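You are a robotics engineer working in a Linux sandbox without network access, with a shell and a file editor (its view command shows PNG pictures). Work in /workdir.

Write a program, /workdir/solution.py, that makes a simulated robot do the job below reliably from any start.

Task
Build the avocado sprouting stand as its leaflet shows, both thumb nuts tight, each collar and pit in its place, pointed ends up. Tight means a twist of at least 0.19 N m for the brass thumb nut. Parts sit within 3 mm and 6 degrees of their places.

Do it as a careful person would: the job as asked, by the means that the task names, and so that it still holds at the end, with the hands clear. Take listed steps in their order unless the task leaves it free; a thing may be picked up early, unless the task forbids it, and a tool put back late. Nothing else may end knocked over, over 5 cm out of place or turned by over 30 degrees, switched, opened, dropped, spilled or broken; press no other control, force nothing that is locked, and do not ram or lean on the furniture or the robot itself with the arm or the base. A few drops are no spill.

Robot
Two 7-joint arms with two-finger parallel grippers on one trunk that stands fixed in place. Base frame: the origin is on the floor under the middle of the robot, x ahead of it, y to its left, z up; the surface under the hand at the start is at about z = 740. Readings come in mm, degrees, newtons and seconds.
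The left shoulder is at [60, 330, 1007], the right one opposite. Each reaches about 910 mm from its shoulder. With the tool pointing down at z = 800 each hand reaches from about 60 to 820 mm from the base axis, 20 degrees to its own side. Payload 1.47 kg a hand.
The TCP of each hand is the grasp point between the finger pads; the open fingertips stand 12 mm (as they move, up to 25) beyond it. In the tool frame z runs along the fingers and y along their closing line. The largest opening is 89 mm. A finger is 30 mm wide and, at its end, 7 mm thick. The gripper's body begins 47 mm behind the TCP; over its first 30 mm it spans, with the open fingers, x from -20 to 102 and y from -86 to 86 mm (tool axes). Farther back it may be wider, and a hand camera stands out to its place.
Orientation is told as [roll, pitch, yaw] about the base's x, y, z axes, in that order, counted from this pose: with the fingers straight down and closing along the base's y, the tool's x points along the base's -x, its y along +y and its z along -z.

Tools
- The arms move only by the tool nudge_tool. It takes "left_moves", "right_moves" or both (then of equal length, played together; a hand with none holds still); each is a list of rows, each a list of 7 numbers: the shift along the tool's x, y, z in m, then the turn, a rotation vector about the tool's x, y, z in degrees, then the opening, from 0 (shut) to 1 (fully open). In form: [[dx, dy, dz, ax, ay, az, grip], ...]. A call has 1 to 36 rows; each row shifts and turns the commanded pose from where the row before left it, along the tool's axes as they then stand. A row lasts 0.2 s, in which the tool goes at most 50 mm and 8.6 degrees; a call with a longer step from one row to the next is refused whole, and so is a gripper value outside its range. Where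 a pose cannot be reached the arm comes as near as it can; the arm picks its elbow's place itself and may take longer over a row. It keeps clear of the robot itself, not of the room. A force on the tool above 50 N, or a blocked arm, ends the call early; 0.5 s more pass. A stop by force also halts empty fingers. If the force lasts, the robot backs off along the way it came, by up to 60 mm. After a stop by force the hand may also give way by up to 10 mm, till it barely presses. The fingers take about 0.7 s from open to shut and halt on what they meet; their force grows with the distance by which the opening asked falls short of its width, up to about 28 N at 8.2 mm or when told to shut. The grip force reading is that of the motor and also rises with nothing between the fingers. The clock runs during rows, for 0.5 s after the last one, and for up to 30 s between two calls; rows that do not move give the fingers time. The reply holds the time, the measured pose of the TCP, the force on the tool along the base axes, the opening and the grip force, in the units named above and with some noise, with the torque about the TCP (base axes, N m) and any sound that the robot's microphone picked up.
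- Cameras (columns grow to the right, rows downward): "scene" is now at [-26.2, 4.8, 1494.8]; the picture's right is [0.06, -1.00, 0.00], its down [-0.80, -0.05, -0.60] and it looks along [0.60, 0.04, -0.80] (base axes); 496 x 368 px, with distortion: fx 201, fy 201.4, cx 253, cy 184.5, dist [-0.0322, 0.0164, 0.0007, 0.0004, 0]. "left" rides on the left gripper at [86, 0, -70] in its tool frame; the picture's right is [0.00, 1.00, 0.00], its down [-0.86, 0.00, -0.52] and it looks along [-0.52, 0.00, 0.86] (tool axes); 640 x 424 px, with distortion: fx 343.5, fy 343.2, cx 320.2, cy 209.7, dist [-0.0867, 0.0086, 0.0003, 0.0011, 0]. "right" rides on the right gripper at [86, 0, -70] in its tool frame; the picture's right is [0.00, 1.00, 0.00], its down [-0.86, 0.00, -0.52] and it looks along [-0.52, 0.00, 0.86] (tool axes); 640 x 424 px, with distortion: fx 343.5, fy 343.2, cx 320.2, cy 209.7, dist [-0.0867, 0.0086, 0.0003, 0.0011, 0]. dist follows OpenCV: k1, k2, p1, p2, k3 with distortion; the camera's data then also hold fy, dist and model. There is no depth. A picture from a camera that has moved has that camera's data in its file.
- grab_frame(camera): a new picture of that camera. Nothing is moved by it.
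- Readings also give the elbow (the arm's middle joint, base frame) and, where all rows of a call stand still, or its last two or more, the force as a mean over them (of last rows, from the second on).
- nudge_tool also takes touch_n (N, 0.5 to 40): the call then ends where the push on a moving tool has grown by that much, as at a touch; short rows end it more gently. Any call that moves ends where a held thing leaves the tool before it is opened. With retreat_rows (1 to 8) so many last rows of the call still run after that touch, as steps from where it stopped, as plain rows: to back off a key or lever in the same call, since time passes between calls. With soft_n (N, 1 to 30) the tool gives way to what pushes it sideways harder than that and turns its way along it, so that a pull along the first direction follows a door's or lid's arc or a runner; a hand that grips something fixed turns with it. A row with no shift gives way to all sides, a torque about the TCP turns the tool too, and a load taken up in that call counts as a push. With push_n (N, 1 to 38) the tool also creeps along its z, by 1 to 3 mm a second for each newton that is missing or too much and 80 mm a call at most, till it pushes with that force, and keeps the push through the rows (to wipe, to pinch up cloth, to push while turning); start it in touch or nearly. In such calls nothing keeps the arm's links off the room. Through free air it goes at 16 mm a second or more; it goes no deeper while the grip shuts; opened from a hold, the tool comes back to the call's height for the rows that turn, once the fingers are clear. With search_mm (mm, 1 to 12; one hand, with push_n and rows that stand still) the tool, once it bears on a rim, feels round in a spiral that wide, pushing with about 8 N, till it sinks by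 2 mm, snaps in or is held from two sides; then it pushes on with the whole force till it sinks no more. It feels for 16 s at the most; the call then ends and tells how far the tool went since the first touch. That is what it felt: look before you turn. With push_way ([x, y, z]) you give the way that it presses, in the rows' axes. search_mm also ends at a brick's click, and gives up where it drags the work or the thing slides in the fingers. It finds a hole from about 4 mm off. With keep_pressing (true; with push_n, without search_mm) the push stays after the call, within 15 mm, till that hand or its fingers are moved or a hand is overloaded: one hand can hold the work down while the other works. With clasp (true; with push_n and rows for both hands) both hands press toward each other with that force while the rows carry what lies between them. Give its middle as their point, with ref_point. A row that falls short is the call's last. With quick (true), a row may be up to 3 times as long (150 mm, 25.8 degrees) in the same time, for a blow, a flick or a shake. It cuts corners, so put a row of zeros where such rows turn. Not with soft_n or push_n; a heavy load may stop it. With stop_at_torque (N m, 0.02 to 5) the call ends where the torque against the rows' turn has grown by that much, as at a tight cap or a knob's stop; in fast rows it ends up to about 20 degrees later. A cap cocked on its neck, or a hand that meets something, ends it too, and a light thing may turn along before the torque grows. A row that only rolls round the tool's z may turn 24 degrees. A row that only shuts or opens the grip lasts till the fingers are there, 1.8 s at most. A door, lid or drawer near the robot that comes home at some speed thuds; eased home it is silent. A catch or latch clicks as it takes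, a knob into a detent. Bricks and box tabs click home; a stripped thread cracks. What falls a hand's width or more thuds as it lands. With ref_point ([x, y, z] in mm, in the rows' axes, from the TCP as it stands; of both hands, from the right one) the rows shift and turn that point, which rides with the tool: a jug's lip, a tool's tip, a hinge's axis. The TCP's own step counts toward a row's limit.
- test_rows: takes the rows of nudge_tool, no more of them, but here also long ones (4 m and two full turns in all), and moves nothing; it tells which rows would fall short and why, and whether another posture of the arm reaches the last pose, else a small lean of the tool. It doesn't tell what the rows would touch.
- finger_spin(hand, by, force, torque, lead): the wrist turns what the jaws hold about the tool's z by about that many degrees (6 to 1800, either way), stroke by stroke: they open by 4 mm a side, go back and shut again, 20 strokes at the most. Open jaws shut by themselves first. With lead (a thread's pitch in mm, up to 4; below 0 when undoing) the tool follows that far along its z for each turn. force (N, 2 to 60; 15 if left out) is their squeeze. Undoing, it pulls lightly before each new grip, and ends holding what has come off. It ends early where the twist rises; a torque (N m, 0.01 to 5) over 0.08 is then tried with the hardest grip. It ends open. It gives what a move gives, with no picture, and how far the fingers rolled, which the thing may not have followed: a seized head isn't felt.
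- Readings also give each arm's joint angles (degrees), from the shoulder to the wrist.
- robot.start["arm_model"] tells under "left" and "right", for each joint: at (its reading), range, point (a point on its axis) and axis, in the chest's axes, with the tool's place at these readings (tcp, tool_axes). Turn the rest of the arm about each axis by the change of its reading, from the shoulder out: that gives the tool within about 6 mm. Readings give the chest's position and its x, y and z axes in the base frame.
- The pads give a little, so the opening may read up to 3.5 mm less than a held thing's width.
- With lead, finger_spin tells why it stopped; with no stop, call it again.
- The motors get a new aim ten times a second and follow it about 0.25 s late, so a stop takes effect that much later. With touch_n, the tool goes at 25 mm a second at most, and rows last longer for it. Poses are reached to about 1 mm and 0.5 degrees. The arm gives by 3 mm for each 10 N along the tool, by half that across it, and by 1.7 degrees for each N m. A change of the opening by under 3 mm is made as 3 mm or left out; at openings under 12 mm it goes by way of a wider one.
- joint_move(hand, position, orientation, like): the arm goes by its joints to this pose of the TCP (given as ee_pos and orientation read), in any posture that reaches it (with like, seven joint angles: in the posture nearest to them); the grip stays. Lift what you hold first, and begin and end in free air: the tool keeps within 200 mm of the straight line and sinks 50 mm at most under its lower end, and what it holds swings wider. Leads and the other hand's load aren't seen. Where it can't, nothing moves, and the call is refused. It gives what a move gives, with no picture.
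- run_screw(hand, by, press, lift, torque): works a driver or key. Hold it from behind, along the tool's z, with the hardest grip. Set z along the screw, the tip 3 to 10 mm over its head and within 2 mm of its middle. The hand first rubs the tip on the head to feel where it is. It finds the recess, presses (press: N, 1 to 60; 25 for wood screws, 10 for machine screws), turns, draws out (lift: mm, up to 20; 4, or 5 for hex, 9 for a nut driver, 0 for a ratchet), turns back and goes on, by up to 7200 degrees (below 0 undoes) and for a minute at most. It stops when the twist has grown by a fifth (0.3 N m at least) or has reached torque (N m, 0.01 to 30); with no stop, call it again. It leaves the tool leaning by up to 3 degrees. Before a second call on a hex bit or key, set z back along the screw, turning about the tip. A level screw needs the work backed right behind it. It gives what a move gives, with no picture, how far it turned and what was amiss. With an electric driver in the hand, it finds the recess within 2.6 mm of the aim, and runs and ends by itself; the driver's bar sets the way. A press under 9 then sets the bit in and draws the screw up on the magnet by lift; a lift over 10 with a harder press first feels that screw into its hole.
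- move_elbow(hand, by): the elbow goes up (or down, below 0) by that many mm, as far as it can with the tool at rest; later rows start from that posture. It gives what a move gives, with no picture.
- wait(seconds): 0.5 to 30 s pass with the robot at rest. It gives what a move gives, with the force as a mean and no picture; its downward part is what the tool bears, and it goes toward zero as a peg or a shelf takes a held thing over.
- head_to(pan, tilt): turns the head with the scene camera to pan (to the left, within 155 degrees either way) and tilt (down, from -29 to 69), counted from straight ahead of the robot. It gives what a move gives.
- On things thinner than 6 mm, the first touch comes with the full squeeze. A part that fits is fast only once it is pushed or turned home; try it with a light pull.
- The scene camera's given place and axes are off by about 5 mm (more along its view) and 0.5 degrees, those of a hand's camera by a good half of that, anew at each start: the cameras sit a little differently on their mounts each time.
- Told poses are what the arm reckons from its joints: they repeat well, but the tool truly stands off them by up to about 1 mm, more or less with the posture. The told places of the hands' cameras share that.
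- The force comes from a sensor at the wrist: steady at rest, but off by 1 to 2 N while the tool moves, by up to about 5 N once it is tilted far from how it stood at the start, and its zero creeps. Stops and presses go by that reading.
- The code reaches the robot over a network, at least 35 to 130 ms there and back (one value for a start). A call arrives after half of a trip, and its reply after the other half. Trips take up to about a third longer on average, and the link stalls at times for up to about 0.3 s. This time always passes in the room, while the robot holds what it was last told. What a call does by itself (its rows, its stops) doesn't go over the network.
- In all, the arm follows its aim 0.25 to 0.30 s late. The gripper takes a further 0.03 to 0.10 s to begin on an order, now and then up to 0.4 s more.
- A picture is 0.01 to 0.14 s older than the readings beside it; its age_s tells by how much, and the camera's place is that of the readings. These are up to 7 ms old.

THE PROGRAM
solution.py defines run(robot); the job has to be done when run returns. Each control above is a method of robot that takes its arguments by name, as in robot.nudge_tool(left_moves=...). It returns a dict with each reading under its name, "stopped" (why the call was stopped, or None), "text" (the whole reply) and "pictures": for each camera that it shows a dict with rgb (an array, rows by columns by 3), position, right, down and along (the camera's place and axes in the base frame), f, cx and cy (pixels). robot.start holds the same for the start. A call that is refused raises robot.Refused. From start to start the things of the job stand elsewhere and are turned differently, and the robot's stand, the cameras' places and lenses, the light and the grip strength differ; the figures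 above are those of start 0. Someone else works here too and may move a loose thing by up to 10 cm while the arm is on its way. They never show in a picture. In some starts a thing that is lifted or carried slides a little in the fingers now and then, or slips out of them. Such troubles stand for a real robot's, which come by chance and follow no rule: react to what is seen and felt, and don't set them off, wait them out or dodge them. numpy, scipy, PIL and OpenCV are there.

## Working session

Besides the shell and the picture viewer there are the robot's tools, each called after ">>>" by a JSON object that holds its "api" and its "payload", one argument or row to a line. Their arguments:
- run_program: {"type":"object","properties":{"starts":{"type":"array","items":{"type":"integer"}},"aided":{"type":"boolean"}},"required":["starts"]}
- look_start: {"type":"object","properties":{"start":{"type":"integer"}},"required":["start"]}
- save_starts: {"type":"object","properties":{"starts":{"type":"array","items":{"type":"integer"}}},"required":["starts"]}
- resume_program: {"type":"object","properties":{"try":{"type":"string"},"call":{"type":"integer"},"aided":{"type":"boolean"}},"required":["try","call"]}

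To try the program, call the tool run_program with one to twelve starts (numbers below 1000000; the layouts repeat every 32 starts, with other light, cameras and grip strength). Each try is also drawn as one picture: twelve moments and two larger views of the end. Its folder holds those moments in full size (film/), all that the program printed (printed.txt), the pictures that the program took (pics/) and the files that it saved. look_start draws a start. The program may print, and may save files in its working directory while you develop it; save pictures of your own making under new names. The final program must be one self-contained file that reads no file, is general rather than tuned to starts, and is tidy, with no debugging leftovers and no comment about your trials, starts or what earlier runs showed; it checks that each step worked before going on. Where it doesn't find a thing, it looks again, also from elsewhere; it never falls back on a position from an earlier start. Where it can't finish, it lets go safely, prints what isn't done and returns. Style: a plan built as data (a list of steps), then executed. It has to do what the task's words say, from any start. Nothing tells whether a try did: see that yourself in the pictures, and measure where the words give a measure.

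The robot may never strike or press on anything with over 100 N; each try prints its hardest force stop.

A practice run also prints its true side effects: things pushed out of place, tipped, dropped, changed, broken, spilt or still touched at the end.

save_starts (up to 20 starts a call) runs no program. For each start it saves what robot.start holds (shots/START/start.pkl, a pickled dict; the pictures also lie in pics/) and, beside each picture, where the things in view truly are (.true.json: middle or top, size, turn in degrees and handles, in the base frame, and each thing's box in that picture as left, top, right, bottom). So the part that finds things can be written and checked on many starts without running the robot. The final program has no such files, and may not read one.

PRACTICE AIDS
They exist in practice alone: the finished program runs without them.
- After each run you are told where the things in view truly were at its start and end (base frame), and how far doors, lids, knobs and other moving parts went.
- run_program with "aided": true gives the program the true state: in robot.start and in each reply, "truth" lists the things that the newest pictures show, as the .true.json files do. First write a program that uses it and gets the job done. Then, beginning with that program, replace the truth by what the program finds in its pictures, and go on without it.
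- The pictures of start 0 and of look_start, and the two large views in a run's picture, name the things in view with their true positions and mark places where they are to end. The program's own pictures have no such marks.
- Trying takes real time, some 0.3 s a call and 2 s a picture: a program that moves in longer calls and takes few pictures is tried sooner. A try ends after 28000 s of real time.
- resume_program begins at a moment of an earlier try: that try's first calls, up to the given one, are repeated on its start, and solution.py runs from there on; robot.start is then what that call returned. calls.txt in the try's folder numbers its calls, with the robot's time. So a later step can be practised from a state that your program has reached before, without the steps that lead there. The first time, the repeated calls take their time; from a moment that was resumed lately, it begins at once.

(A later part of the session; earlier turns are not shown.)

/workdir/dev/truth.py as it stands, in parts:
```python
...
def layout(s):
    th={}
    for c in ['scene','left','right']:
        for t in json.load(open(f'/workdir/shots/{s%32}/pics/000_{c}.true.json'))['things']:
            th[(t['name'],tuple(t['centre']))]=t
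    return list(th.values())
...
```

```bash
cd /workdir && cat src/50_hand* src/60_scene* src/70_planning*
```

```text
# ---------------------------------------------------------------- one arm


class Hand:
    """An arm with its gripper and camera."""

    def __init__(self, link, name, side):
        self.link, self.name, self.side = link, name, side
        self.shoulder = np.array([60.0, 330.0 * side, 1007.0])
        self.mount = np.zeros(9)
        self.rest = frame((412, 330 * side, 1046), tool_turn(180, 31))
        self.parking = frame((340, 470 * side, 1070), tool_turn(180 + 20 * side, 15))
        self.seats = []
        self.aim = self.pose
        self.asked = FULL_OPENING
        self.part = None
        self.hold = None

    def reading(self, name):
        return self.link.reply[f"{self.name}_{name}"]

    @property
    def told(self):
        turn = Rotation.from_euler("xyz", self.reading("orientation"), degrees=True).as_matrix()
        return frame(self.reading("ee_pos"), turn @ TOOL_DOWN)

    @property
    def pose(self):
        return shifted(self.told, self.mount[6:])

    @property
    def opening(self):
        return float(self.reading("gripper_width"))

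    @property
    def force(self):
        return np.array(self.reading("ft_force"), float)

    @property
    def joints(self):
        return np.array(self.reading("joint angles"), float)

    def cramped(self):
        """Whether the elbow has wandered so far that a joint may run out of travel."""
        return bool((np.abs(self.joints[[0, 2, 4]]) > (100, 100, 60)).any())

    def wrist(self, tool):
        flange = tool[:3, 3] - WRIST_BACK * tool[:3, 2]
        inward = unit((self.shoulder - flange) * (1, 1, 0))
        lean = tool[:3, 2] - UP
        return flange + WRIST_ASIDE * (inward - lean * (inward @ tool[:3, 2]) / max(1 - tool[2, 2], 0.1))

    def spare_reach(self, tool):
        return ARM_SPAN - float(np.linalg.norm(self.wrist(tool) - self.shoulder))

    def bearing(self, tool):
        return heading(tool[:3, 3] - WRIST_BACK * tool[:3, 2] - self.shoulder)

    def twist(self, tool):
        """About where the last joint stands at this pose; it ends near 175 degrees either way."""
        return wrap(tool_angles(tool[:3, :3])[0] - self.bearing(tool) - 180)

    def within_reach(self, tool, spare=8.0):
        """The pose, drawn toward the shoulder as far as the arm's length demands."""
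        for _ in range(4):
            lack = spare - self.spare_reach(tool)
            if lack <= 0.2:
                break
            tool = shifted(tool, 1.05 * lack * unit((self.shoulder - self.wrist(tool)) * (1, 1, 0)))
        return tool

    def clear_of_shoulder(self, tool):
        outward = (tool[:3, 3] - WRIST_BACK * tool[:3, 2] - self.shoulder) * (1, 1, 0)
        return shifted(tool, max(0.0, 240 - np.linalg.norm(outward)) * unit(outward))

    def through(self, corners):
        return [pose for a, b in zip(corners, corners[1:]) if np.abs(a - b).max() > 1e-3 for pose in self.line(a, b)] or corners[-1:]

    def line(self, start, end, stride=45.0, count=None):
        """Poses from start to end, turning the way that the last joint allows."""
        a, b = tool_angles(start[:3, :3]), tool_angles(end[:3, :3])
        around = self.twist(end) - self.twist(start) + wrap(self.bearing(end) - self.bearing(start))
        b[0] = a[0] + (wrap(b[0] - a[0]) if abs(wrap(b[0] - a[0])) < 20 else around)
        shift = end[:3, 3] - start[:3, 3]
        count = count or math.ceil(max(1, np.linalg.norm(shift) / stride, np.linalg.norm(b - a) / 8))
        return [frame(start[:3, 3] + shift * k, tool_turn(*(a + (b - a) * k))) for k in np.arange(1, count + 1) / count]

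    def rows(self, path, start=None):
        rows, last = [], self.aim if start is None else start
        grip = float(np.clip(self.asked / FULL_OPENING, 0, 1))
        for pose in path:
            step = inverse(last) @ pose
            count = math.ceil(max(np.linalg.norm(step[:3, 3]) / 49, np.linalg.norm(rotation_vector(step[:3, :3])) / 8.5, 0.5))
            for k in range(1, count + 1):
                nearer = pose if k == count else last @ frame(step[:3, 3] / (count - k + 1),
                                                              rotation(rotation_vector(step[:3, :3]) / (count - k + 1)))
                piece = inverse(last) @ nearer
                rows.append([*map(float, piece[:3, 3] / 1000), *map(float, rotation_vector(piece[:3, :3])), grip])
                last, step = nearer, inverse(nearer) @ pose
        return rows

    def play(self, path, **options):
        """Send the tool through the poses. Gives why it was stopped, or None."""
        rows = self.rows(path)
        for first in range(0, len(rows), 36):
            stopped = self.link.call("nudge_tool", **{f"{self.name}_moves": rows[first:first + 36]}, **options)["stopped"]
            if stopped:
                break
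        miss = inverse(path[-1]) @ self.pose
        six = np.r_[miss[:3, 3], rotation_vector(miss[:3, :3])]
        if stopped or "push_n" in options or np.linalg.norm(six[:3]) > 5 or np.linalg.norm(six[3:]) > 2:
            self.aim = self.pose
        else:
            self.aim = path[-1] @ offset(0.4 * six)
        return stopped

    def reaches(self, path):
        rows = self.rows(path)
        return len(rows) > 36 or "short" not in self.link.robot.test_rows(**{f"{self.name}_moves": rows})["text"]

    def reset(self):
        """Go to the resting pose in a posture that leaves the wrist room to turn either way."""
        self.link.call("joint_move", hand=self.name, position=self.rest[:3, 3].tolist(), orientation=[0, 31, 180],
                       like=[0, -50, 0, 155, 0, 44, 0])
        self.aim = self.pose

    def move(self, goal, stride=45.0, **options):
        return self.play(self.line(self.aim, goal, stride), **options)

    def set_opening(self, width):
        self.asked = float(np.clip(width, 0, FULL_OPENING))
        self.link.call("nudge_tool", **{f"{self.name}_moves": self.rows([self.aim] * 2)})

    def picture(self):
        data = self.link.robot.grab_frame(camera=self.name)["pictures"][self.name]
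        picture = Picture(data, self.mount, self.told, self.opening)
        seat = inverse(self.told) @ picture.told
        self.seats.append(np.r_[seat[:3, 3], rotation_vector(seat[:3, :3])])
        picture.told_tool = picture.told @ inverse(offset(np.median(self.seats, 0)))
        if self.part:
            self.part.pose = picture.tool @ self.hold
        return picture


class Link:
    """The robot, with its latest readings."""

    def __init__(self, robot):
        self.robot = robot
        self.reply = robot.start

    def call(self, control, **arguments):
        try:
            self.reply = getattr(self.robot, control)(**arguments)
        except self.robot.Refused as refusal:
            raise Trouble(f"{control} was refused: {refusal}") from refusal
        return self.reply
# ---------------------------------------------------------------- what stands where


class Thing:
    """Something on the table; a part has a goal in the base's frame once it is built in."""

    def __init__(self, kind, pose):
        self.kind, self.pose = kind, pose
        self.goal = None
        self.bounded = None

    def bounds(self):
        """The lowest and highest corner of a box around each of its solids."""
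        if self.bounded is not self.pose:
            corners = [moved(self.pose, solid.corners) for solid in self.kind.solids]
            self.boxes, self.bounded = [(points.min(0), points.max(0)) for points in corners], self.pose
        return self.boxes


class Scene:
    def __init__(self):
        self.things = []
        self.base = None
        self.table = None

    def add(self, kind, pose):
        self.things.append(Thing(kind, pose))
        return self.things[-1]

    def loose(self, kind):
        return [thing for thing in self.things if thing.kind is kind and thing.goal is None]

    def set_base(self, pose):
        """Take a new measure of the base; all that is built in goes with it."""
        change = pose @ inverse(self.base.pose)
        for thing in self.things:
            if thing is self.base or thing.goal is not None:
                thing.pose = change @ thing.pose

    def distances(self, points, without=None, within=25.0):
        """How far the points keep from each thing that is near them."""
        x, y, z = np.ascontiguousarray(points.T)
        least, most = points.min(0) - within, points.max(0) + within
        result = {}
        for thing in self.things:
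            for solid, (low, high) in zip(thing.kind.solids, thing.bounds()) if thing is not without else ():
                if (high > least).all() and (low < most).all():
                    near = ((z < high[2] + within) & (x > low[0] - within) & (x < high[0] + within)
                            & (y > low[1] - within) & (y < high[1] + within))
                    if near.any():
                        result[thing] = min(result.get(thing, within), solid.distance(points[near], thing.pose))
        return result

    def clearance(self, points, without=None):
        return min([points[:, 2].min() - TABLE, 25.0, *self.distances(points, without).values()])

    def views(self, pictures, subject, reach=150):
        """The pictures, for finding a thing near where it is known to be."""
        own = (BASE, RAIL) if subject is self.base else ()
        screens = [thing for thing in self.things if thing is not subject and gap(thing.pose, subject.pose) < 400
                   and not (thing.kind in own and thing.goal is not None)]
        return Views(pictures, *[(middle - reach, middle + reach) for middle in subject.pose[:2, 3]], screens)

    def built(self, kind):
        return [thing for thing in self.things if thing.kind is kind and thing.goal is not None]

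    def take_stock(self, pictures):
        """Find all that is not built in yet. What is not seen again is kept as it was known."""
        views = Views(pictures)
        views.keep_within(self.table, -15)
        for thing in self.things:
            if thing.goal is not None or thing.kind in (BASE, LEAFLET):
                views.hide(thing.kind.shape(thing.pose))

        def note(kind, count, search):
            count -= len(self.built(kind))
            known = self.loose(kind)
            for pose in search(count) if count else ():
                nearest = min(known, key=lambda thing: gap(thing.pose, pose), default=None)
                if nearest and (gap(nearest.pose, pose) < 20 or len(self.loose(kind)) >= count):
                    known.remove(nearest)
                    nearest.pose = pose
                else:
                    self.add(kind, pose)
                views.hide(kind.shape(pose))

        def in_rack(kind, seat):
            return best_of([views.fit(kind, rack.pose @ frame(RACK_SEATS[seat])) for rack in self.loose(RACK)], 0.3)

        note(RAIL, 1, lambda count: views.find_rail())
        note(POST, 2, lambda count: views.find(POST, TABLE + HOLDER_FLOOR, count))
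        posts = [post.pose for post in self.loose(POST)]
        if len(posts) == 2 and gap(*posts) < 65 and not self.loose(HOLDER):
            self.add(HOLDER, flat(*(posts[0] + posts[1])[:2, 3] / 2, TABLE, heading(posts[1][:3, 3] - posts[0][:3, 3])))
        if not self.loose(RACK):
            for pose in views.find_rack():
                self.add(RACK, pose)
        for name in ("bare", "sprouted"):
            note(PITS[name], 1, lambda count: in_rack(PITS[name], name))
        note(STAKE, 1, lambda count: in_rack(STAKE, "stake"))
        for rack in self.loose(RACK):
            views.hide(RACK.shape(rack.pose))
        note(PITS["leafy"], 1, lambda count: views.find_lying_pit(PITS["leafy"]))
        for kind in COLLARS.values():
            note(kind, 1, lambda count: views.find(kind))
        note(NUT, 2, lambda count: views.find(NUT, count=count))
        note(REST, 1, lambda count: views.find(REST, yaws=BOARD_YAWS))
        note(VASE, 3, lambda count: views.find(VASE, count=count))
# ---------------------------------------------------------------- planning


def grip_on(kind, pitch, along=0.0):
    """The tool's pose in a part's frame when it holds the part with this pitch."""
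    slant = math.radians(pitch)
    aside = -np.clip(pitch / 4, -7, 7) if kind.height < 30 else 0.0
    height = kind.low + 10 * math.cos(slant) + (15 - abs(aside)) * abs(math.sin(slant))
    if kind.layer == "pit":
        height = min(height, PIT_BELLY + 12)
    turn = tool_turn(0, pitch)
    return frame((along, 0, height) - turn @ (aside, 0, finger_reach(kind.width) - 10), turn)


class Stance:
    """One way for a hand to be at a part: the tool's pose, how wide the fingers are and which way they leave."""

    def __init__(self, cost, turn, tool, opening, way):
        self.cost, self.turn, self.tool, self.opening, self.way = cost, turn, tool, opening, way

    def backed(self, distance):
        return shifted(self.tool, distance * self.way)


class Transfer:
    """How one hand takes a part up and sets it down."""

    def __init__(self, hand, grip, pick, place):
        self.hand, self.grip, self.pick, self.place = hand, grip, pick, place
        self.cost = pick.cost + place.cost


class Planner:
    def __init__(self, scene, hands):
        self.scene, self.hands = scene, hands

    def rise(self, part, pose):
        """How far a part has to go up from a pose to be free."""
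        cloud = moved(pose, part.kind.cloud)
        return next((z for z in range(10, 130, 4) if self.scene.clearance(cloud + z * UP, part) > 8), 130)

    def crowding(self, part, pose, tool, opening, way):
        """What it costs to bring the gripper this way to this pose."""
        points = moved(tool, gripper_cloud(round(opening))) + np.array([0, 12, 30, 60])[:, None, None] * way
        room = [3 * (points[0, :, 2].min() - TABLE - 1)]
        if room[0] > 0.5:
            room += self.scene.distances(points.reshape(-1, 3), part, 12.0).values()
        if part.kind is PITS["leafy"]:
            room.append(part.kind.solids[-1].distance(points.reshape(-1, 3), pose))
            room.append(part.kind.solids[-2].distance(points[:, -len(GRIPPER_BODY):].reshape(-1, 3), pose))
        if min(room) < 0.5:
            return math.inf
        return sum((12 - distance) ** 2 / 10 + 20 / distance - 20 / 12 for distance in room if distance < 12)

    def stance(self, hand, part, pose, grip, turns, rise, limit):
        """The best stance among these turns about the part's axis that costs less than limit, or None."""
        options = []
        for turn in turns:
            tool = pose @ flat(0, 0, 0, turn) @ grip
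            slant, spare = angle_between(tool[:3, 2], -UP), hand.spare_reach(shifted(tool, rise * UP))
            if slant < 72 and spare > 4:
                twist = abs(hand.twist(tool))
                if twist < (150 if slant < 25 else 110):
                    options.append(((slant / 12) ** 2 + (twist / 60) ** 2 + 60 / spare, turn, tool))
        best = None
        for effort, turn, tool in sorted(options, key=lambda option: option[0]):
            for room, narrowness in ((22, 0), (12, 3)):
                for way in (UP, -tool[:3, 2])[:1 + (tool[2, 2] > -0.99)]:
                    if effort + narrowness < limit - 0.5:
                        cost = effort + narrowness + self.crowding(part, pose, tool, part.kind.width + room, way)
                        if cost < limit:
                            best, limit = Stance(cost, turn, tool, part.kind.width + room, way), cost
        return best

    def grips(self, kind):
        """The grips on a kind of part, each with the turns about its axis in which it may be used."""
        if kind is RAIL:
            return [(flat(0, 0, 0, turn) @ grip_on(kind, pitch, along), (0,))
                    for along in (0, 20, -20, 39, -39) for pitch in (0, 15, -15) for turn in (0, 180)]
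        pitches = (0, 10, -10, 20, -20, 30, -30, 40, -40)
        if kind is PITS["leafy"]:
            pitches = (40, 50, 60, 70, 80, -40, -50, -60, -70, -80)
        return [(grip_on(kind, pitch), range(0, 360, 90 if kind.sides else 15)) for pitch in pitches]

    def transfer(self, part, goal, hands=None, upright_tool=False):
        """The best way to take a part from where it is to a goal with one hand, or None."""
        rises = self.rise(part, part.pose), self.rise(part, goal)
        best, limit = None, 150.0
        for grip, turns in self.grips(part.kind)[:1 if upright_tool else None]:
            for hand in hands or self.hands:
                off_middle = abs(grip[0, 3]) / 4 * (part.kind is RAIL)
                pick = self.stance(hand, part, part.pose, grip, turns, rises[0], limit - off_middle)
                place = pick and self.stance(hand, part, goal, grip, turns, rises[1], limit - off_middle - pick.cost)
                if place:
                    best, limit = Transfer(hand, grip, pick, place), pick.cost + place.cost + off_middle
        return best

    def free_spots(self, part):
        """Poses on the open table where a part can be set down, the roomiest first."""
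        lying = part.kind is PITS["leafy"]
        spots = []
        for x in range(360, 681, 40):
            for y in range(-320, 321, 40):
                for yaw in range(0, 360, 45) if lying else (heading(part.pose[:, 0]),):
                    pose = flat(x, y, TABLE, yaw)
                    if lying:
                        pose = pose @ frame((-PIT_BELLY, 0, 17.5), rotation((0, 90, 0)))
                    cloud = moved(pose, part.kind.cloud)
                    on_table = min(cv2.pointPolygonTest(self.scene.table, tuple(map(float, point[:2])), True) for point in cloud[::5])
                    room = min([on_table - 30, 70, *self.scene.distances(cloud, part, 70.0).values()])
                    if room > 15:
                        spots.append((pose, room - math.hypot(x - 520, y) / 15))
        return [pose for pose, _ in sorted(spots, key=second, reverse=True)]

    def relay(self, part, goal, **wishes):
        """A spot on the table, within reach now, from where the part can go on to its goal; with the way there."""
        start, found = part.pose, []
        for spot in self.free_spots(part)[:60]:
            first = self.transfer(part, spot)
            part.pose = spot
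            onward = first and self.transfer(part, goal, **wishes)
            part.pose = start
            if onward:
                found.append(((spot, first), -first.cost - onward.cost))
                if len(found) > 3 * (part.kind is PITS["leafy"]):
                    break
        if not found:
            raise Trouble("no hand can take the part to its place")
        return max(found, key=second)[0]

    def route(self, hand, goal):
        """Poses that take a hand, with what it holds, to a goal over all that is in the way."""
        cloud = gripper_cloud(round(max(hand.asked, hand.opening)))
        if hand.part:
            cloud = np.vstack([cloud, moved(hand.hold, hand.part.kind.cloud)])

        def clearance(pose):
            return self.scene.clearance(moved(pose, cloud), hand.part)

        start = hand.aim
        ends = [min(16.0, clearance(pose) - 1) for pose in (start, goal)]
        best = None
        for height in np.arange(max(start[2, 3], goal[2, 3]), 1200, 25):
            above = [hand.within_reach(shifted(pose, (height - pose[2, 3]) * UP)) for pose in (start, goal)]
            for retreat in (0, 120, -70):
                middle = hand.line(*above, count=2)[0]
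                middle = shifted(middle, (-retreat, 0, 0))
                corners = [start, above[0], hand.within_reach(hand.clear_of_shoulder(middle)), above[1], goal]
                legs = [hand.line(a, b, 15.0) for a, b in zip(corners, corners[1:])]
                slack = math.inf
                for leg, need in zip(legs, (ends[0], 16.0, 16.0, ends[1])):
                    for pose in leg:
                        slack = min(slack, clearance(pose) - need)
                        if best and slack <= best[0]:
                            break
                if not best or slack > best[0]:
                    best = slack, corners
                if slack >= 0:
                    return hand.through(corners)
        if best[0] < -12:
            raise Trouble("there is no free way for the hand")
        return hand.through(best[1])
```

```bash
cd /workdir && cat src/80_building* src/90_plan* dev/tail.py dev/env.py dev/build.sh dev/lg.sh dev/show.py dev/side.py dev/t_plan.py dev/truth.py
```

```text
# ---------------------------------------------------------------- looking and handling


class Builder:
    """Carries out the steps with both hands."""

    def __init__(self, robot):
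        self.link = Link(robot)
        self.hands = [Hand(self.link, "left", 1), Hand(self.link, "right", -1)]
        self.scene = Scene()
        self.planner = Planner(self.scene, self.hands)

    # ---- getting about

    def go(self, hand, goal):
        """Take a hand to a pose by a free way, with the other hand out of it."""
        for other in self.hands:
            if other is not hand and not other.part and gap(other.aim, other.parking) > 20:
                self.travel(other, other.parking)
        self.travel(hand, goal)

    def travel(self, hand, goal):
        stopped = hand.play(self.planner.route(hand, goal))
        miss = inverse(goal) @ hand.pose
        if stopped or np.linalg.norm(miss[:3, 3]) > 6 or np.linalg.norm(rotation_vector(miss[:3, :3])) > 3:
            raise Trouble(f"the {hand.name} hand did not get to its pose ({stopped or 'out of reach'})")

    def look_down(self, hand, x, y, z=1150.0):
        """A picture straight down from this point."""
        turn = tool_turn(180, 31)
        self.go(hand, hand.within_reach(frame((x, y, z) - turn @ CAMERA_SEAT, turn)))
        return hand.picture()

    def overview(self, hand, shift=(0, 0)):
        return [self.look_down(hand, x + shift[0], (y + shift[1]) * hand.side)
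                for x, y in ((450, 330), (740, 330), (690, 50), (450, 50))]

    def survey(self):
        """Look over the table, find the stand's base, calibrate the cameras on it and find the parts."""
        for hand in self.hands:
            hand.set_opening(FULL_OPENING)
            hand.reset()
        pictures = [picture for hand in self.hands for picture in self.overview(hand)]
        views = Views(pictures)
        self.scene.table = views.table_top()
        views.keep_within(self.scene.table, -15)
        for pose in views.find_leaflet():
            views.hide(LEAFLET.shape(self.scene.add(LEAFLET, pose).pose))
        bases = views.find_base()
        if not bases:
            raise Trouble("the stand's base is not in sight")
        base = flat(*bases[0][:2, 3], TABLE, heading(bases[0][:, 0]))
        around = []
        for hand in self.hands[::-1]:
            for twist in (-135, -45, 45, 135):
                turn = tool_turn(heading(base[:3, 3] - hand.shoulder) + 180 + twist)
                self.go(hand, hand.within_reach(frame((*base[:2, 3], 985), turn), 20))
                around.append(hand.picture())
        mounts = [hand.mount for hand in self.hands]
        base, agreement = calibrate(around + pictures[2:4] + pictures[6:8], mounts, base)
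        if agreement < 0.5:
            raise Trouble("the cameras' views of the base do not agree")
        for hand in self.hands:
            hand.aim = hand.pose
        for picture in pictures:
            picture.cache.pop("clear", None)
        self.scene.base = self.scene.add(BASE, Views(pictures + around).facing(BASE, base))
        self.scene.take_stock(pictures + around)

    # ---- taking up

    def take(self, part, plan):
        """Look at a part from close by, grip it and lift it."""
        hand, stance = plan.hand, plan.pick
        rise = self.planner.rise(part, part.pose)
        if hand.cramped():
            self.go(hand, hand.rest)
            hand.reset()
        hand.asked = stance.opening
        self.go(hand, hand.within_reach(stance.backed(55), 3))
        views = self.scene.views([hand.picture()], part)
        spread = (6, 6, 1, 1, 1, 3) if part.kind is RAIL else (6, 6, 0.3, 0.01, 0.01, 5)
        pose, agreement = views.fit(part.kind, part.pose, spread, (12, 6, 3, 2))
        if agreement < 0.35:
            raise Trouble("the part is not where it was seen")
        part.pose = pose
        tool = pose @ flat(0, 0, 0, stance.turn) @ plan.grip
        hand.move(shifted(tool, 40 * stance.way))
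        if hand.move(tool, touch_n=8):
            raise Trouble("the fingers met something on the way down")
        hand.set_opening(part.kind.width - 10)
        if abs(hand.opening - part.kind.width + 1) > 3.5:
            raise Trouble("the fingers did not close on the part")
        hold = inverse(hand.pose) @ part.pose
        hand.part, hand.hold = part, inverse(plan.grip)
        hand.hold = shifted(hand.hold, (hold[:3, 3] - hand.hold[:3, 3]) * (1, 0, 1))
        self.measure_hold(hand, hand.picture())
        hand.move(shifted(hand.aim, rise * UP), 12.0)
        self.measure_hold(hand, hand.picture())

    def measure_hold(self, hand, picture):
        """Fit the held part to a picture of the hand's own camera."""
        pad = frame((0, 0, finger_reach(hand.opening) - 10))
        pose, agreement = fit_pose([picture], hand.part.kind.edges,
                                   lambda x: picture.tool @ pad @ offset(x) @ inverse(pad) @ hand.hold,
                                   (2, 0.3, 2, 0.3, 3, 0.3), (12, 6, 3, 2))
        return inverse(picture.tool) @ pose, agreement

    # ---- setting down

    def measure_stand(self, hand, picture):
        base = self.scene.base
        kind = STAND if self.scene.built(RAIL) else BASE
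        pose, agreement = self.scene.views([picture], base).fit(kind, base.pose, (4, 4, 0.01, 0.01, 0.01, 2), (14, 7, 3, 2))
        if agreement > 0.4:
            self.scene.set_base(pose)
        return agreement

    def let_go(self, hand, stance):
        hand.set_opening(stance.opening)
        hand.part.pose = hand.pose @ hand.hold
        hand.part = None
        hand.move(hand.within_reach(shifted(hand.aim, 55 * stance.way), 3), 20.0)

    def lower(self, hand, tool, depth):
        """Lower the held part into its seat, whose rim it meets this far above home. Gives whether it is home."""
        hand.move(shifted(tool, (depth + 4) * UP), 20.0)
        hand.move(shifted(tool, -2 * UP), touch_n=4)
        if hand.pose[2, 3] - tool[2, 3] > 2.5:
            hand.play([hand.aim] * 2, push_n=8, search_mm=2.5, push_way=[float(v) for v in -UP @ tool[:3, :3]])
        return hand.pose[2, 3] - tool[2, 3] < 2.5

    def put_down(self, part, spot, plan):
        hand = plan.hand
        tool = spot @ flat(0, 0, 0, plan.place.turn) @ inverse(hand.hold)
        self.go(hand, shifted(tool, 15 * UP))
        hand.move(shifted(tool, -3 * UP), touch_n=3)
        self.let_go(hand, plan.place)

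    def screw_on(self, hand, tool):
        hand.move(shifted(tool, 15 * UP), 20.0)
        hand.move(tool, touch_n=4)
        wrist = hand.joints[6]
        for _ in range(6):
            if self.link.call("finger_spin", hand=hand.name, by=1800, force=25, torque=0.25, lead=1.0)["stopped"]:
                break
        hand.aim = hand.pose
        hand.part.pose, hand.part = tool @ hand.hold, None
        hand.asked = 50
        hand.play([hand.aim] * 3 + [shifted(hand.aim, 55 * UP)])
        back = (hand.joints[6] - wrist) * hand.side
        hand.play([hand.aim @ flat(0, 0, 0, back * share) for share in (0.25, 0.5, 0.75, 1)])

    def build_in(self, step):
        wishes = {"upright_tool": step.kind is NUT}
        goal = self.scene.base.pose @ step.goal
        if not self.scene.loose(step.kind):
            self.scene.take_stock([picture for hand in self.hands for picture in self.overview(hand)])
        parts = self.scene.loose(step.kind)
        plans = [(part, self.planner.transfer(part, goal, **wishes)) for part in parts]
        part, plan = min(plans, key=lambda pair: pair[1].cost if pair[1] else math.inf)
        if not plan:
            spot, plan = self.planner.relay(part, goal, **wishes)
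            self.take(part, plan)
            self.put_down(part, spot, plan)
            plan = self.planner.transfer(part, goal, **wishes)
        hand = plan.hand
        self.take(part, plan)
        rise = self.planner.rise(part, goal)

        def tool():
            return self.scene.base.pose @ step.goal @ flat(0, 0, 0, plan.place.turn) @ inverse(hand.hold)

        for attempt in range(3):
            self.go(hand, shifted(tool(), rise * UP - (75 * (step.kind is RAIL), 0, 0)))
            picture = hand.picture()
            self.measure_hold(hand, picture)
            self.measure_stand(hand, picture)
            self.go(hand, shifted(tool(), rise * UP))
            if step.kind is NUT:
                self.screw_on(hand, tool())
                break
            if self.lower(hand, tool(), step.depth):
                break
            hand.move(shifted(hand.aim, (tool()[2, 3] + rise - hand.aim[2, 3]) * UP), 12.0)
        else:
            raise Trouble("the part does not go into its place")
        if hand.part:
            self.let_go(hand, plan.place)
        part.goal = step.goal
        self.measure_stand(hand, hand.picture())
# ---------------------------------------------------------------- the plan


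class Step:
    """A part, its place in the base's frame, and how far it goes down from where it first meets its seat."""

    def __init__(self, name, kind, place, depth):
        self.name, self.kind, self.goal, self.depth = name, kind, frame(place), depth


PLACES = (("NEW", -VASE_X, "white", "bare"), ("SPROUTED", 0.0, "teal", "sprouted"), ("IN LEAF", VASE_X, "yellow", "leafy"))
ENDS = (("NEW", -POST_X), ("IN LEAF", POST_X))

PLAN = [
    *[Step(f"the post at the {end} end", POST, (x, 0, BASE_HEIGHT - TENON), TENON) for end, x in ENDS],
    Step("the rail", RAIL, (0, 0, RAIL_Z), POST_HEIGHT - POST_SHOULDER),
    *[Step(f"the thumb nut at the {end} end", NUT, (x, 0, RAIL_TOP), 10) for end, x in ENDS],
    *[Step(f"the vase at {label}", VASE, (x, 0, VASE_Z), RAIL_TOP - VASE_Z) for label, x, _, _ in PLACES],
    *[Step(f"the {colour} collar", COLLARS[colour], (x, 0, COLLAR_Z), SPIGOT) for _, x, colour, _ in PLACES],
    *[Step(f"the {pit} pit", PITS[pit], (x, 0, PIT_Z), 45) for _, x, _, pit in PLACES],
    Step("the stake", STAKE, (*STAKE_SPOT, STAKE_Z), RAIL_TOP - STAKE_Z),
]


def run(robot):
    builder = Builder(robot)
    builder.survey()
    for step in PLAN:
        builder.build_in(step)


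# ======== development only
import pickle, time, traceback
_LOG=open('log.txt','w')
def log(*a): print(*a,file=_LOG,flush=True)
np.set_printoptions(precision=1,suppress=True,linewidth=200)
NAME={id(v):k for k,v in list(globals().items()) if isinstance(v,Kind)}; NAME.update({id(v):k for d in (COLLARS,PITS) for k,v in d.items()})
_N={'call':0,'pic':0,'B':None}
def six(T): return np.r_[T[:3,3],rotation_vector(T[:3,:3])]
_call=Link.call
def call(self,control,**a):
    r=_call(self,control,**a); _N['call']+=1
    h=a.get('hand') or ('left' if 'left_moves' in a else 'right')
    o={k:(np.round(v,2).tolist() if k=='push_way' else v) for k,v in a.items() if 'moves' not in k and k not in('hand','like','position','orientation')}
    hand=[x for x in _N['B'].hands if x.name==h][0]
    log(f"  #{_N['call']} t{r['time_s']:.0f} {h[0]} {control[:6]} n{len(a.get(h+'_moves',[]))} {o or ''} p{hand.pose[:3,3]} a{tool_angles(hand.pose[:3,:3])} F{np.array(r[h+'_ft_force'])} w{r[h+'_gripper_width']}",('STOP '+str(r['stopped']).replace('the force on the tool changed by as much as was asked','touch').split('; the commanded')[0].replace('stopped in ','').replace(' (left hand)','').replace(' (right hand)','')) if r['stopped'] else '', 'q%s'%np.array(r[h+'_joint angles']).round().astype(int) if len(a.get(h+'_moves',[]))>7 else '')
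    if control=='finger_spin' and not _N.get('fs'): _N['fs']=1; log(r['text'].replace('\n',' | '), [k for k in r if not k.startswith(('left','right'))])
    extra=[l for l in r['text'].split('\n') if not l.startswith(('left_','right_','time_s','chest','head'))and l.strip()]
    if extra and ('push_n' in a or control=='finger_spin' or any('sound' in l or 'hear' in l for l in extra)): log('      ',' | '.join(extra)[:500], 'M',r[h+'_moment'])
    return r
Link.call=call
_picture=Hand.picture
def picture(self):
    p=_picture(self); _N['call']+=1; _N['pic']+=1; p.n=_N['pic']
    pickle.dump(dict(rgb=p.rgb,told=p.told,told_tool=p.told_tool,focal=p.focal,centre=p.centre,distortion=p.distortion,mount=p.mount.copy(),opening=p.opening,hand=self.name,
        held=(NAME[id(self.part.kind)],self.hold) if self.part else None,things=[(NAME[id(t.kind)],t.pose,t.goal) for t in _N['B'].scene.things]),open('p%03d.pkl'%p.n,'wb'))
    return p
Hand.picture=picture
_grab=None
_fit=fit_pose
def fit_pose(pictures,edges_of,place,spread,*a,**k):
    pose,ag=_fit(pictures,edges_of,place,spread,*a,**k)
    if len(pictures)<=3 and _N.get('on'):
        kind=getattr(edges_of,'__self__',None) or next((c.cell_contents for c in edges_of.__closure__ if isinstance(c.cell_contents,Kind)),None); p0=place(np.zeros(len(spread))); c=(0,0,kind.low if kind else 0)
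        log(f"    fit {NAME.get(id(kind))} p{[p.n for p in pictures]} ag{ag:.2f} at{pose[:3,3]} d{moved(pose,c)-moved(p0,c)} r{rotation_vector(pose[:3,:3]@p0[:3,:3].T)}")
    return pose,ag
def _wrap(cls,name,before=None,after=None):
    f=getattr(cls,name)
    def g(self,*a,**k):
        if before: before(self,*a,**k)
        r=f(self,*a,**k)
        if after: after(self,r,*a,**k)
        return r
    setattr(cls,name,g)
_wrap(Builder,'__init__',before=lambda s,r:_N.update(B=s))
_wrap(Builder,'build_in',before=lambda s,st:log('STEP',st.name,'cpu %.0f'%time.process_time()))
_wrap(Scene,'take_stock',before=lambda s,*a,**k:_N.update(on=False),after=lambda s,r,*a,**k:(_N.update(on=True),log('STOCK',[(NAME[id(t.kind)],*t.pose[:3,3].round().astype(int).tolist()) for t in s.things if t.goal is None],[h.mount for h in _N['B'].hands])))
_wrap(Builder,'lower',before=lambda s,h,t,d:log('    home',t[:3,3]))
_wrap(Builder,'screw_on',before=lambda s,h,t:log('    home',t[:3,3]))
_init=Trouble.__init__
def _ti(self,*a): log('TROUBLE',*a); _init(self,*a)
Trouble.__init__=_ti
_run=run
def run(robot):
    try: _run(robot)
    except Exception:
        log(traceback.format_exc()); print(traceback.format_exc()[-90:])
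import sys,glob,pickle,os,time,json
sys.path.insert(0,'/workdir/dev')
for _f in sorted(glob.glob('/workdir/src/*.py')): exec(compile(open(_f).read(),_f,'exec'))
from truth import layout,named
np.set_printoptions(precision=2,suppress=True,linewidth=200)
def load(f,mount=None):
    data,_,r=pickle.load(open(f,'rb'))
    h=min(('left','right'),key=lambda h:np.linalg.norm(np.array(r[h+'_ee_pos'])-data['position']))
    tool=frame(r[h+'_ee_pos'],Rotation.from_euler('xyz',r[h+'_orientation'],degrees=True).as_matrix()@TOOL_DOWN)
    p=Picture(data,np.zeros(9) if mount is None else mount,tool,r[h+'_gripper_width']); p.hand=h; p.name=f; return p
def draw(p,pose,edges,matches=None,scale=2,im=None):
    if im is None: im=cv2.resize(p.rgb[:,:,::-1].copy(),None,fx=scale,fy=scale,interpolation=cv2.INTER_CUBIC)
    f=lambda u:(int((u[0]+.5)*scale),int((u[1]+.5)*scale))
    for e in edges:
        for u in p.pixels(moved(pose,e.points)): cv2.circle(im,f(np.clip(u,-5000,5000)),1,(0,255,0),-1)
    if matches is not None:
        for u in matches.targets: cv2.circle(im,f(u),1,(0,0,255),-1)
    return im
def tile(ims,cols,out='/workdir/pics/m.png'):
    H=max(i.shape[0] for i in ims);W=max(i.shape[1] for i in ims)
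    ims=[np.pad(i,((0,H-i.shape[0]),(0,W-i.shape[1]),(0,0))) for i in ims]
    while len(ims)%cols: ims.append(np.zeros_like(ims[0]))
    cv2.imwrite(out,np.vstack([np.hstack(ims[i:i+cols]) for i in range(0,len(ims),cols)]))
def dd(s): return f'/workdir/runs/007_start33' if s==33 else f'/workdir/runs/008_start{s}'
SURV=(33,34,35,39,41,42,48,50,55)
def survey(s,cal=False,names=('near','far','midfar','midnear')):
    C=pickle.load(open('/workdir/dev/cal.pkl','rb')); out=[]
    for h in ('left','right'):
        m=np.r_[C[(s,h)][0],0,0,0] if cal else np.zeros(9)
        out+=[load(f'{dd(s)}/{h}_{n}.pkl',m) for n in names if os.path.exists(f'{dd(s)}/{h}_{n}.pkl')]
    return out
KIND={k:v for k,v in list(globals().items()) if isinstance(v,Kind)}; KIND.update(COLLARS); KIND.update(PITS)
def lp(run,n):
    d=pickle.load(open(glob.glob(f'/workdir/runs/{run}*/p{n:03d}.pkl')[0],'rb')); T=d['told']
    p=Picture(dict(rgb=d['rgb'],right=T[:3,0],down=T[:3,1],along=T[:3,2],position=T[:3,3],f=d['focal'][0],fy=d['focal'][1],cx=d['centre'][0],cy=d['centre'][1],dist=d['distortion']),d['mount'],d['told_tool'],d['opening'])
    p.held=d['held']; p.things=d['things']; p.n=n; p.hand=d['hand']; return p
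def six(T): return np.r_[T[:3,3],rotation_vector(T[:3,:3])]
#!/bin/bash
# build.sh [dev [extra python]]
cd /workdir; python - "$@" <<'P'
import glob,sys
parts=[open(f).read().strip('\n') for f in sorted(glob.glob('src/*.py'))]
s=parts[0]+'\n\n'+'\n\n\n'.join(parts[1:])+'\n'
if len(sys.argv)>1: s+=open('dev/tail.py').read()+'\n'+'\n'.join(sys.argv[2:])+'\n'
compile(s,'solution.py','exec'); open('solution.py','w').write(s); print(len(s.splitlines()),'lines')
P
#!/bin/bash
# lg.sh run from-pattern [lines]
grep -m1 -A${3:-60} -- "$2" /workdir/runs/$1*/log.txt | grep -v '^  File\|^    [~^a-z_]*[~^(]' | sed 's/nudge_ //; s/  */ /g; s/\[ /[/g; s/ \]/]/g; s/left joints allow[^|]*|//; s/right joints allow[^|]*|//' | cut -c1-${4:-260}
# show.py run cols scale n1 n2 .. [-o] (-o: overlay believed poses)
exec(open('/workdir/dev/env.py').read())
a=[x for x in sys.argv[1:] if x!='-o']; ims=[]; sc=float(a[2])
for n in a[3:]:
    r=a[0]
    if ':' in n: r,n=n.split(':')
    p=lp(r,int(n)); im=cv2.resize(p.rgb[:,:,::-1].copy(),None,fx=sc,fy=sc,interpolation=cv2.INTER_CUBIC if sc>=1 else cv2.INTER_AREA)
    if '-o' in sys.argv:
        for nm,T in [(t[0],t[1]) for t in p.things]+([(p.held[0],p.tool@p.held[1])] if p.held else []):
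            if ((moved(T,KIND[nm].cloud)-p.eye)@p.pose[:3,2]).min()<10: continue
            for e in KIND[nm].edges(p,T):
                for u in p.pixels(moved(T,e.points[::2])):
                    u=((u+.5)*sc).astype(int)
                    if 0<=u[0]<im.shape[1] and 0<=u[1]<im.shape[0]: im[u[1],u[0]]=(0,255,0)
    cv2.putText(im,str(n),(4,16),0,.6,(0,0,255),2); ims.append(im)
tile(ims,int(a[1]))
# rectified side view of a round thing: side(p, pose, half, z0, z1)
def side(p,T,half,z0,z1,res=.1):
    a=T[:3,2]; v=p.eye-T[:3,3]; n=unit(np.cross(a,v))
    u,z=np.meshgrid(np.arange(-half,half,res),np.arange(z1,z0,-res))
    im=p.sample(p.rgb,p.pixels(T[:3,3]+u[...,None]*n+z[...,None]*a))[:,:,::-1].copy()
    for k in range(int(np.ceil(z0/5))*5,int(z1),5): cv2.putText(im,str(k),(0,int((z1-k)/res)+4),0,.4,(0,0,255)); cv2.line(im,(20,int((z1-k)/res)),(30,int((z1-k)/res)),(0,0,255))
    for k in range(-int(half/5)*5,int(half),5): cv2.line(im,(int((k+half)/res),0),(int((k+half)/res),10),(0,0,255))
    return im
def rings(p,T,half,z0,z1,res,RZ):
    im=side(p,T,half,z0,z1,res); a=T[:3,2]; n=unit(np.cross(a,p.eye-T[:3,3])); m=np.cross(n,a)
    for r,z in RZ:
        q=moved(T,ring(r,z,count=60)); d=q-p.eye; q=p.eye+d*(((T[:3,3]-p.eye)@m)/(d@m))[:,None]-T[:3,3]
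        for x,y in zip((q@n+half)/res,(z1-q@a)/res): cv2.circle(im,(int(x),int(y)),1,(0,255,0),-1)
    return im
exec(open('/workdir/dev/env.py').read())
NAME={id(v):k for k,v in list(globals().items()) if isinstance(v,Kind)}; NAME.update({id(v):k for d in (COLLARS,PITS) for k,v in d.items()})
class L0:
    reply={f'{h}_{k}':v for h,sg in(('left',1),('right',-1)) for k,v in (('ee_pos',[412,330*sg,1046]),('orientation',[0,31,180]),('gripper_width',88.8))}
GOALS=[(POST,(-POST_X,0,6)),(POST,(POST_X,0,6)),(RAIL,(0,0,RAIL_Z)),(NUT,(-POST_X,0,RAIL_TOP)),(NUT,(POST_X,0,RAIL_TOP))]+[(VASE,(x,0,VASE_Z)) for x in(-78,0,78)]+[(k,(x,0,COLLAR_Z)) for k,x in zip(COLLARS.values(),(-78,0,78))]+[(k,(x,0,PIT_Z)) for k,x in zip(PITS.values(),(-78,0,78))]+[(STAKE,(*STAKE_SPOT,STAKE_Z))]
for s in map(int,sys.argv[1:]):
    P=survey(s,True); V=Views(P); S=Scene(); S.table=V.table_top(); V.keep_within(S.table,-15)
    S.add(LEAFLET,V.find(LEAFLET,yaws=np.arange(-110,-69,2),spread=(30,30,.3,.01,.01,10),reaches=(24,12,6,3),least=.05)[0])
    S.base=S.add(BASE,V.find_base()[0]); S.take_stock(P)
    print(s,[NAME[id(t.kind)] for t in S.things])
    H=[Hand(L0,'left',1),Hand(L0,'right',-1)]; PL=Planner(S,H)
    for k,g in GOALS:
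        t0=time.time(); goal=S.base.pose@frame(g)
        plans=[(PL.transfer(p,goal,upright_tool=k is NUT),p) for p in S.loose(k)]
        ok=sorted([x for x in plans if x[0]],key=lambda x:x[0].cost)
        if not plans: print('  ',NAME[id(k)],'missing'); S.add(k,goal).goal=g; continue
        pl,p=ok[0] if ok else plans[0]
        if pl:
            f=lambda st:'%s tw%.0f sp%.0f op%.0f c%.0f'%(tool_angles(st.tool[:3,:3]).round(),pl.hand.twist(st.tool),pl.hand.spare_reach(st.tool),st.opening,st.cost)
            t1=time.time(); h=pl.hand; h.aim=shifted(pl.pick.tool,PL.rise(p,p.pose)*UP); h.part=p; h.hold=inverse(pl.grip); h.asked=k.width; L0.reply[h.name+'_gripper_width']=k.width
            try: r=PL.route(h,shifted(pl.place.tool,PL.rise(p,goal)*UP)); r='n%d top%.0f'%(len(r),max(q[2,3] for q in r))
            except Trouble as e: r=e
            h.part=None
            print('  ',NAME[id(k)],h.name,f(pl.pick),'->',f(pl.place),r,'%.1f+%.1fs'%(t1-t0,time.time()-t1))
        else:
            try: sp,pl=PL.relay(p,goal,upright_tool=k is NUT); r=(sp[:3,3].round(),sp[:3,2].round(1),pl.hand.name,tool_angles(pl.pick.tool[:3,:3]).round(),tool_angles(pl.place.tool[:3,:3]).round(),round(pl.cost))
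            except Trouble as e: r=e
            print('  ',NAME[id(k)],'RELAY',p.pose[:3,3].round(),r,'%.1fs'%(time.time()-t0))
        p.pose=goal; p.goal=g
import json,numpy as np
def layout(s):
    th={}
    for c in ['scene','left','right']:
        for t in json.load(open(f'/workdir/shots/{s%32}/pics/000_{c}.true.json'))['things']:
            th[(t['name'],tuple(t['centre']))]=t
    return list(th.values())
def named(L,key): return [t for t in L if key in t['name']]
```

View /workdir/start0/pics/000_scene.png

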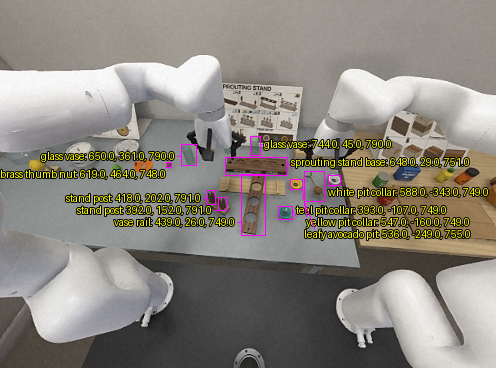

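```bash
cd /workdir && ls runs pics && python - <<'E'
import sys; sys.path.insert(0,'dev')
from truth import *
for t in layout(2): print(json.dumps(t)[:400])
E
cat runs/011_start2/calls.txt | head -60 | cut -c1-150
```

```text
pics:
m.png
m0.png
m1.png

runs:
002_start1
004_start1
005_start1
006_start1
007_start33
007_start34
008_start34
008_start35
008_start39
008_start41
008_start42
008_start48
008_start50
008_start55
009_start1
010_start1
010_start2
011_start2
{"name": "sprouting stand base", "centre": [649.0, -10.0, 751.0], "size": [294.0, 84.0, 22.0], "yaw": -89.0, "tilt": 0, "foot_top_z": [740.0, 762.0], "box": [453, 206, 660, 280]}
{"name": "stand post", "centre": [522.0, 237.0, 791.0], "size": [20.0, 20.0, 92.0], "yaw": -99.0, "tilt": 0, "foot_top_z": [745.0, 837.0]}
{"name": "stand post", "centre": [513.0, 182.0, 791.0], "size": [20.0, 20.0, 92.0], "yaw": -99.0, "tilt": 0, "foot_top_z": [745.0, 837.0]}
{"name": "vase rail", "centre": [442.0, -61.0, 755.0], "size": [290.0, 60.0, 9.0], "yaw": -58.0, "tilt": 7, "foot_top_z": [740.0, 771.0], "box": [452, -22, 660, 167]}
{"name": "glass vase", "centre": [599.0, 292.0, 790.0], "size": [46.0, 46.0, 100.0], "yaw": -170.0, "tilt": 0, "foot_top_z": [740.0, 840.0]}
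{"name": "white pit collar", "centre": [484.0, -372.0, 749.0], "size": [56.0, 56.0, 18.0], "yaw": -95.0, "tilt": 0, "foot_top_z": [740.0, 758.0], "box": [220, 52, 288, 123]}
{"name": "bare avocado pit", "centre": [725.0, -290.0, 809.0], "size": [35.0, 35.0, 43.0], "yaw": -97.0, "tilt": 0, "foot_top_z": [787.0, 830.0], "box": [329, 313, 361, 351]}
{"name": "glass vase", "centre": [402.0, 127.0, 790.0], "size": [46.0, 46.0, 100.0], "yaw": 54.0, "tilt": 0, "foot_top_z": [740.0, 840.0]}
{"name": "teal pit collar", "centre": [565.0, -316.0, 749.0], "size": [56.0, 56.0, 18.0], "yaw": 146.0, "tilt": 0, "foot_top_z": [740.0, 758.0], "box": [291, 146, 350, 203]}
{"name": "sprouted avocado pit", "centre": [718.0, -350.0, 807.0], "size": [35.0, 35.0, 91.0], "yaw": -97.0, "tilt": 0, "foot_top_z": [761.0, 852.0], "box": [272, 308, 306, 366]}
{"name": "glass vase", "centre": [785.0, 279.0, 790.0], "size": [46.0, 46.0, 100.0], "yaw": -165.0, "tilt": 0, "foot_top_z": [740.0, 840.0]}
{"name": "yellow pit collar", "centre": [745.0, -149.0, 749.0], "size": [56.0, 56.0, 18.0], "yaw": 92.0, "tilt": 0, "foot_top_z": [740.0, 758.0], "box": [430, 287, 460, 324]}
{"name": "leafy avocado pit", "centre": [499.0, -266.0, 758.0], "size": [40.0, 35.0, 158.0], "yaw": 141.0, "tilt": 93, "foot_top_z": [727.0, 789.0], "box": [301, 50, 457, 168]}
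{"name": "bamboo stake", "centre": [714.0, -385.0, 852.0], "size": [6.0, 6.0, 200.0], "yaw": -97.0, "tilt": 0, "foot_top_z": [752.0, 952.0], "box": [227, 310, 263, 444]}
{"name": "brass thumb nut", "centre": [339.0, 282.0, 748.0], "size": [24.0, 24.0, 16.0], "yaw": 26.0, "tilt": 0, "foot_top_z": [740.0, 756.0]}
{"name": "brass thumb nut", "centre": [591.0, 221.0, 748.0], "size": [24.0, 24.0, 16.0], "yaw": -116.0, "tilt": 0, "foot_top_z": [740.0, 756.0]}
1 1.0 s nudge_tool
2 4.6 s joint_move
3 5.6 s nudge_tool
4 9.5 s joint_move
5 11.8 s nudge_tool
6 13.0 s nudge_tool
7 13.1 s grab_frame
8 15.5 s nudge_tool
9 15.6 s grab_frame
10 18.1 s nudge_tool
11 18.1 s grab_frame
12 20.1 s nudge_tool
13 20.2 s grab_frame
14 23.8 s nudge_tool
15 25.4 s nudge_tool
16 25.5 s grab_frame
17 28.1 s nudge_tool
18 28.1 s grab_frame
19 31.3 s nudge_tool
20 31.4 s grab_frame
21 34.2 s nudge_tool
22 34.3 s grab_frame
23 41.5 s nudge_tool
24 41.6 s grab_frame
25 44.8 s nudge_tool
26 44.9 s grab_frame
27 48.1 s nudge_tool
28 48.2 s grab_frame
29 51.4 s nudge_tool
30 51.5 s grab_frame
31 57.3 s nudge_tool
32 63.3 s nudge_tool
33 63.4 s grab_frame
34 66.4 s nudge_tool
35 66.5 s grab_frame
36 70.7 s nudge_tool
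37 70.8 s grab_frame
38 74.0 s nudge_tool
39 74.1 s grab_frame
40 98.9 s nudge_tool
41 99.0 s grab_frame
42 99.9 s nudge_tool
43 102.1 s nudge_tool
44 103.3 s nudge_tool
45 103.4 s grab_frame
46 104.6 s nudge_tool
47 104.7 s grab_frame
48 108.7 s nudge_tool
49 108.8 s grab_frame
50 110.6 s nudge_tool
51 111.4 s nudge_tool
52 112.8 s nudge_tool
53 114.1 s nudge_tool
54 115.3 s nudge_tool
55 115.3 s grab_frame
56 119.8 s nudge_tool
57 124.8 s nudge_tool
58 124.8 s grab_frame
59 125.9 s nudge_tool
60 128.1 s nudge_tool
```

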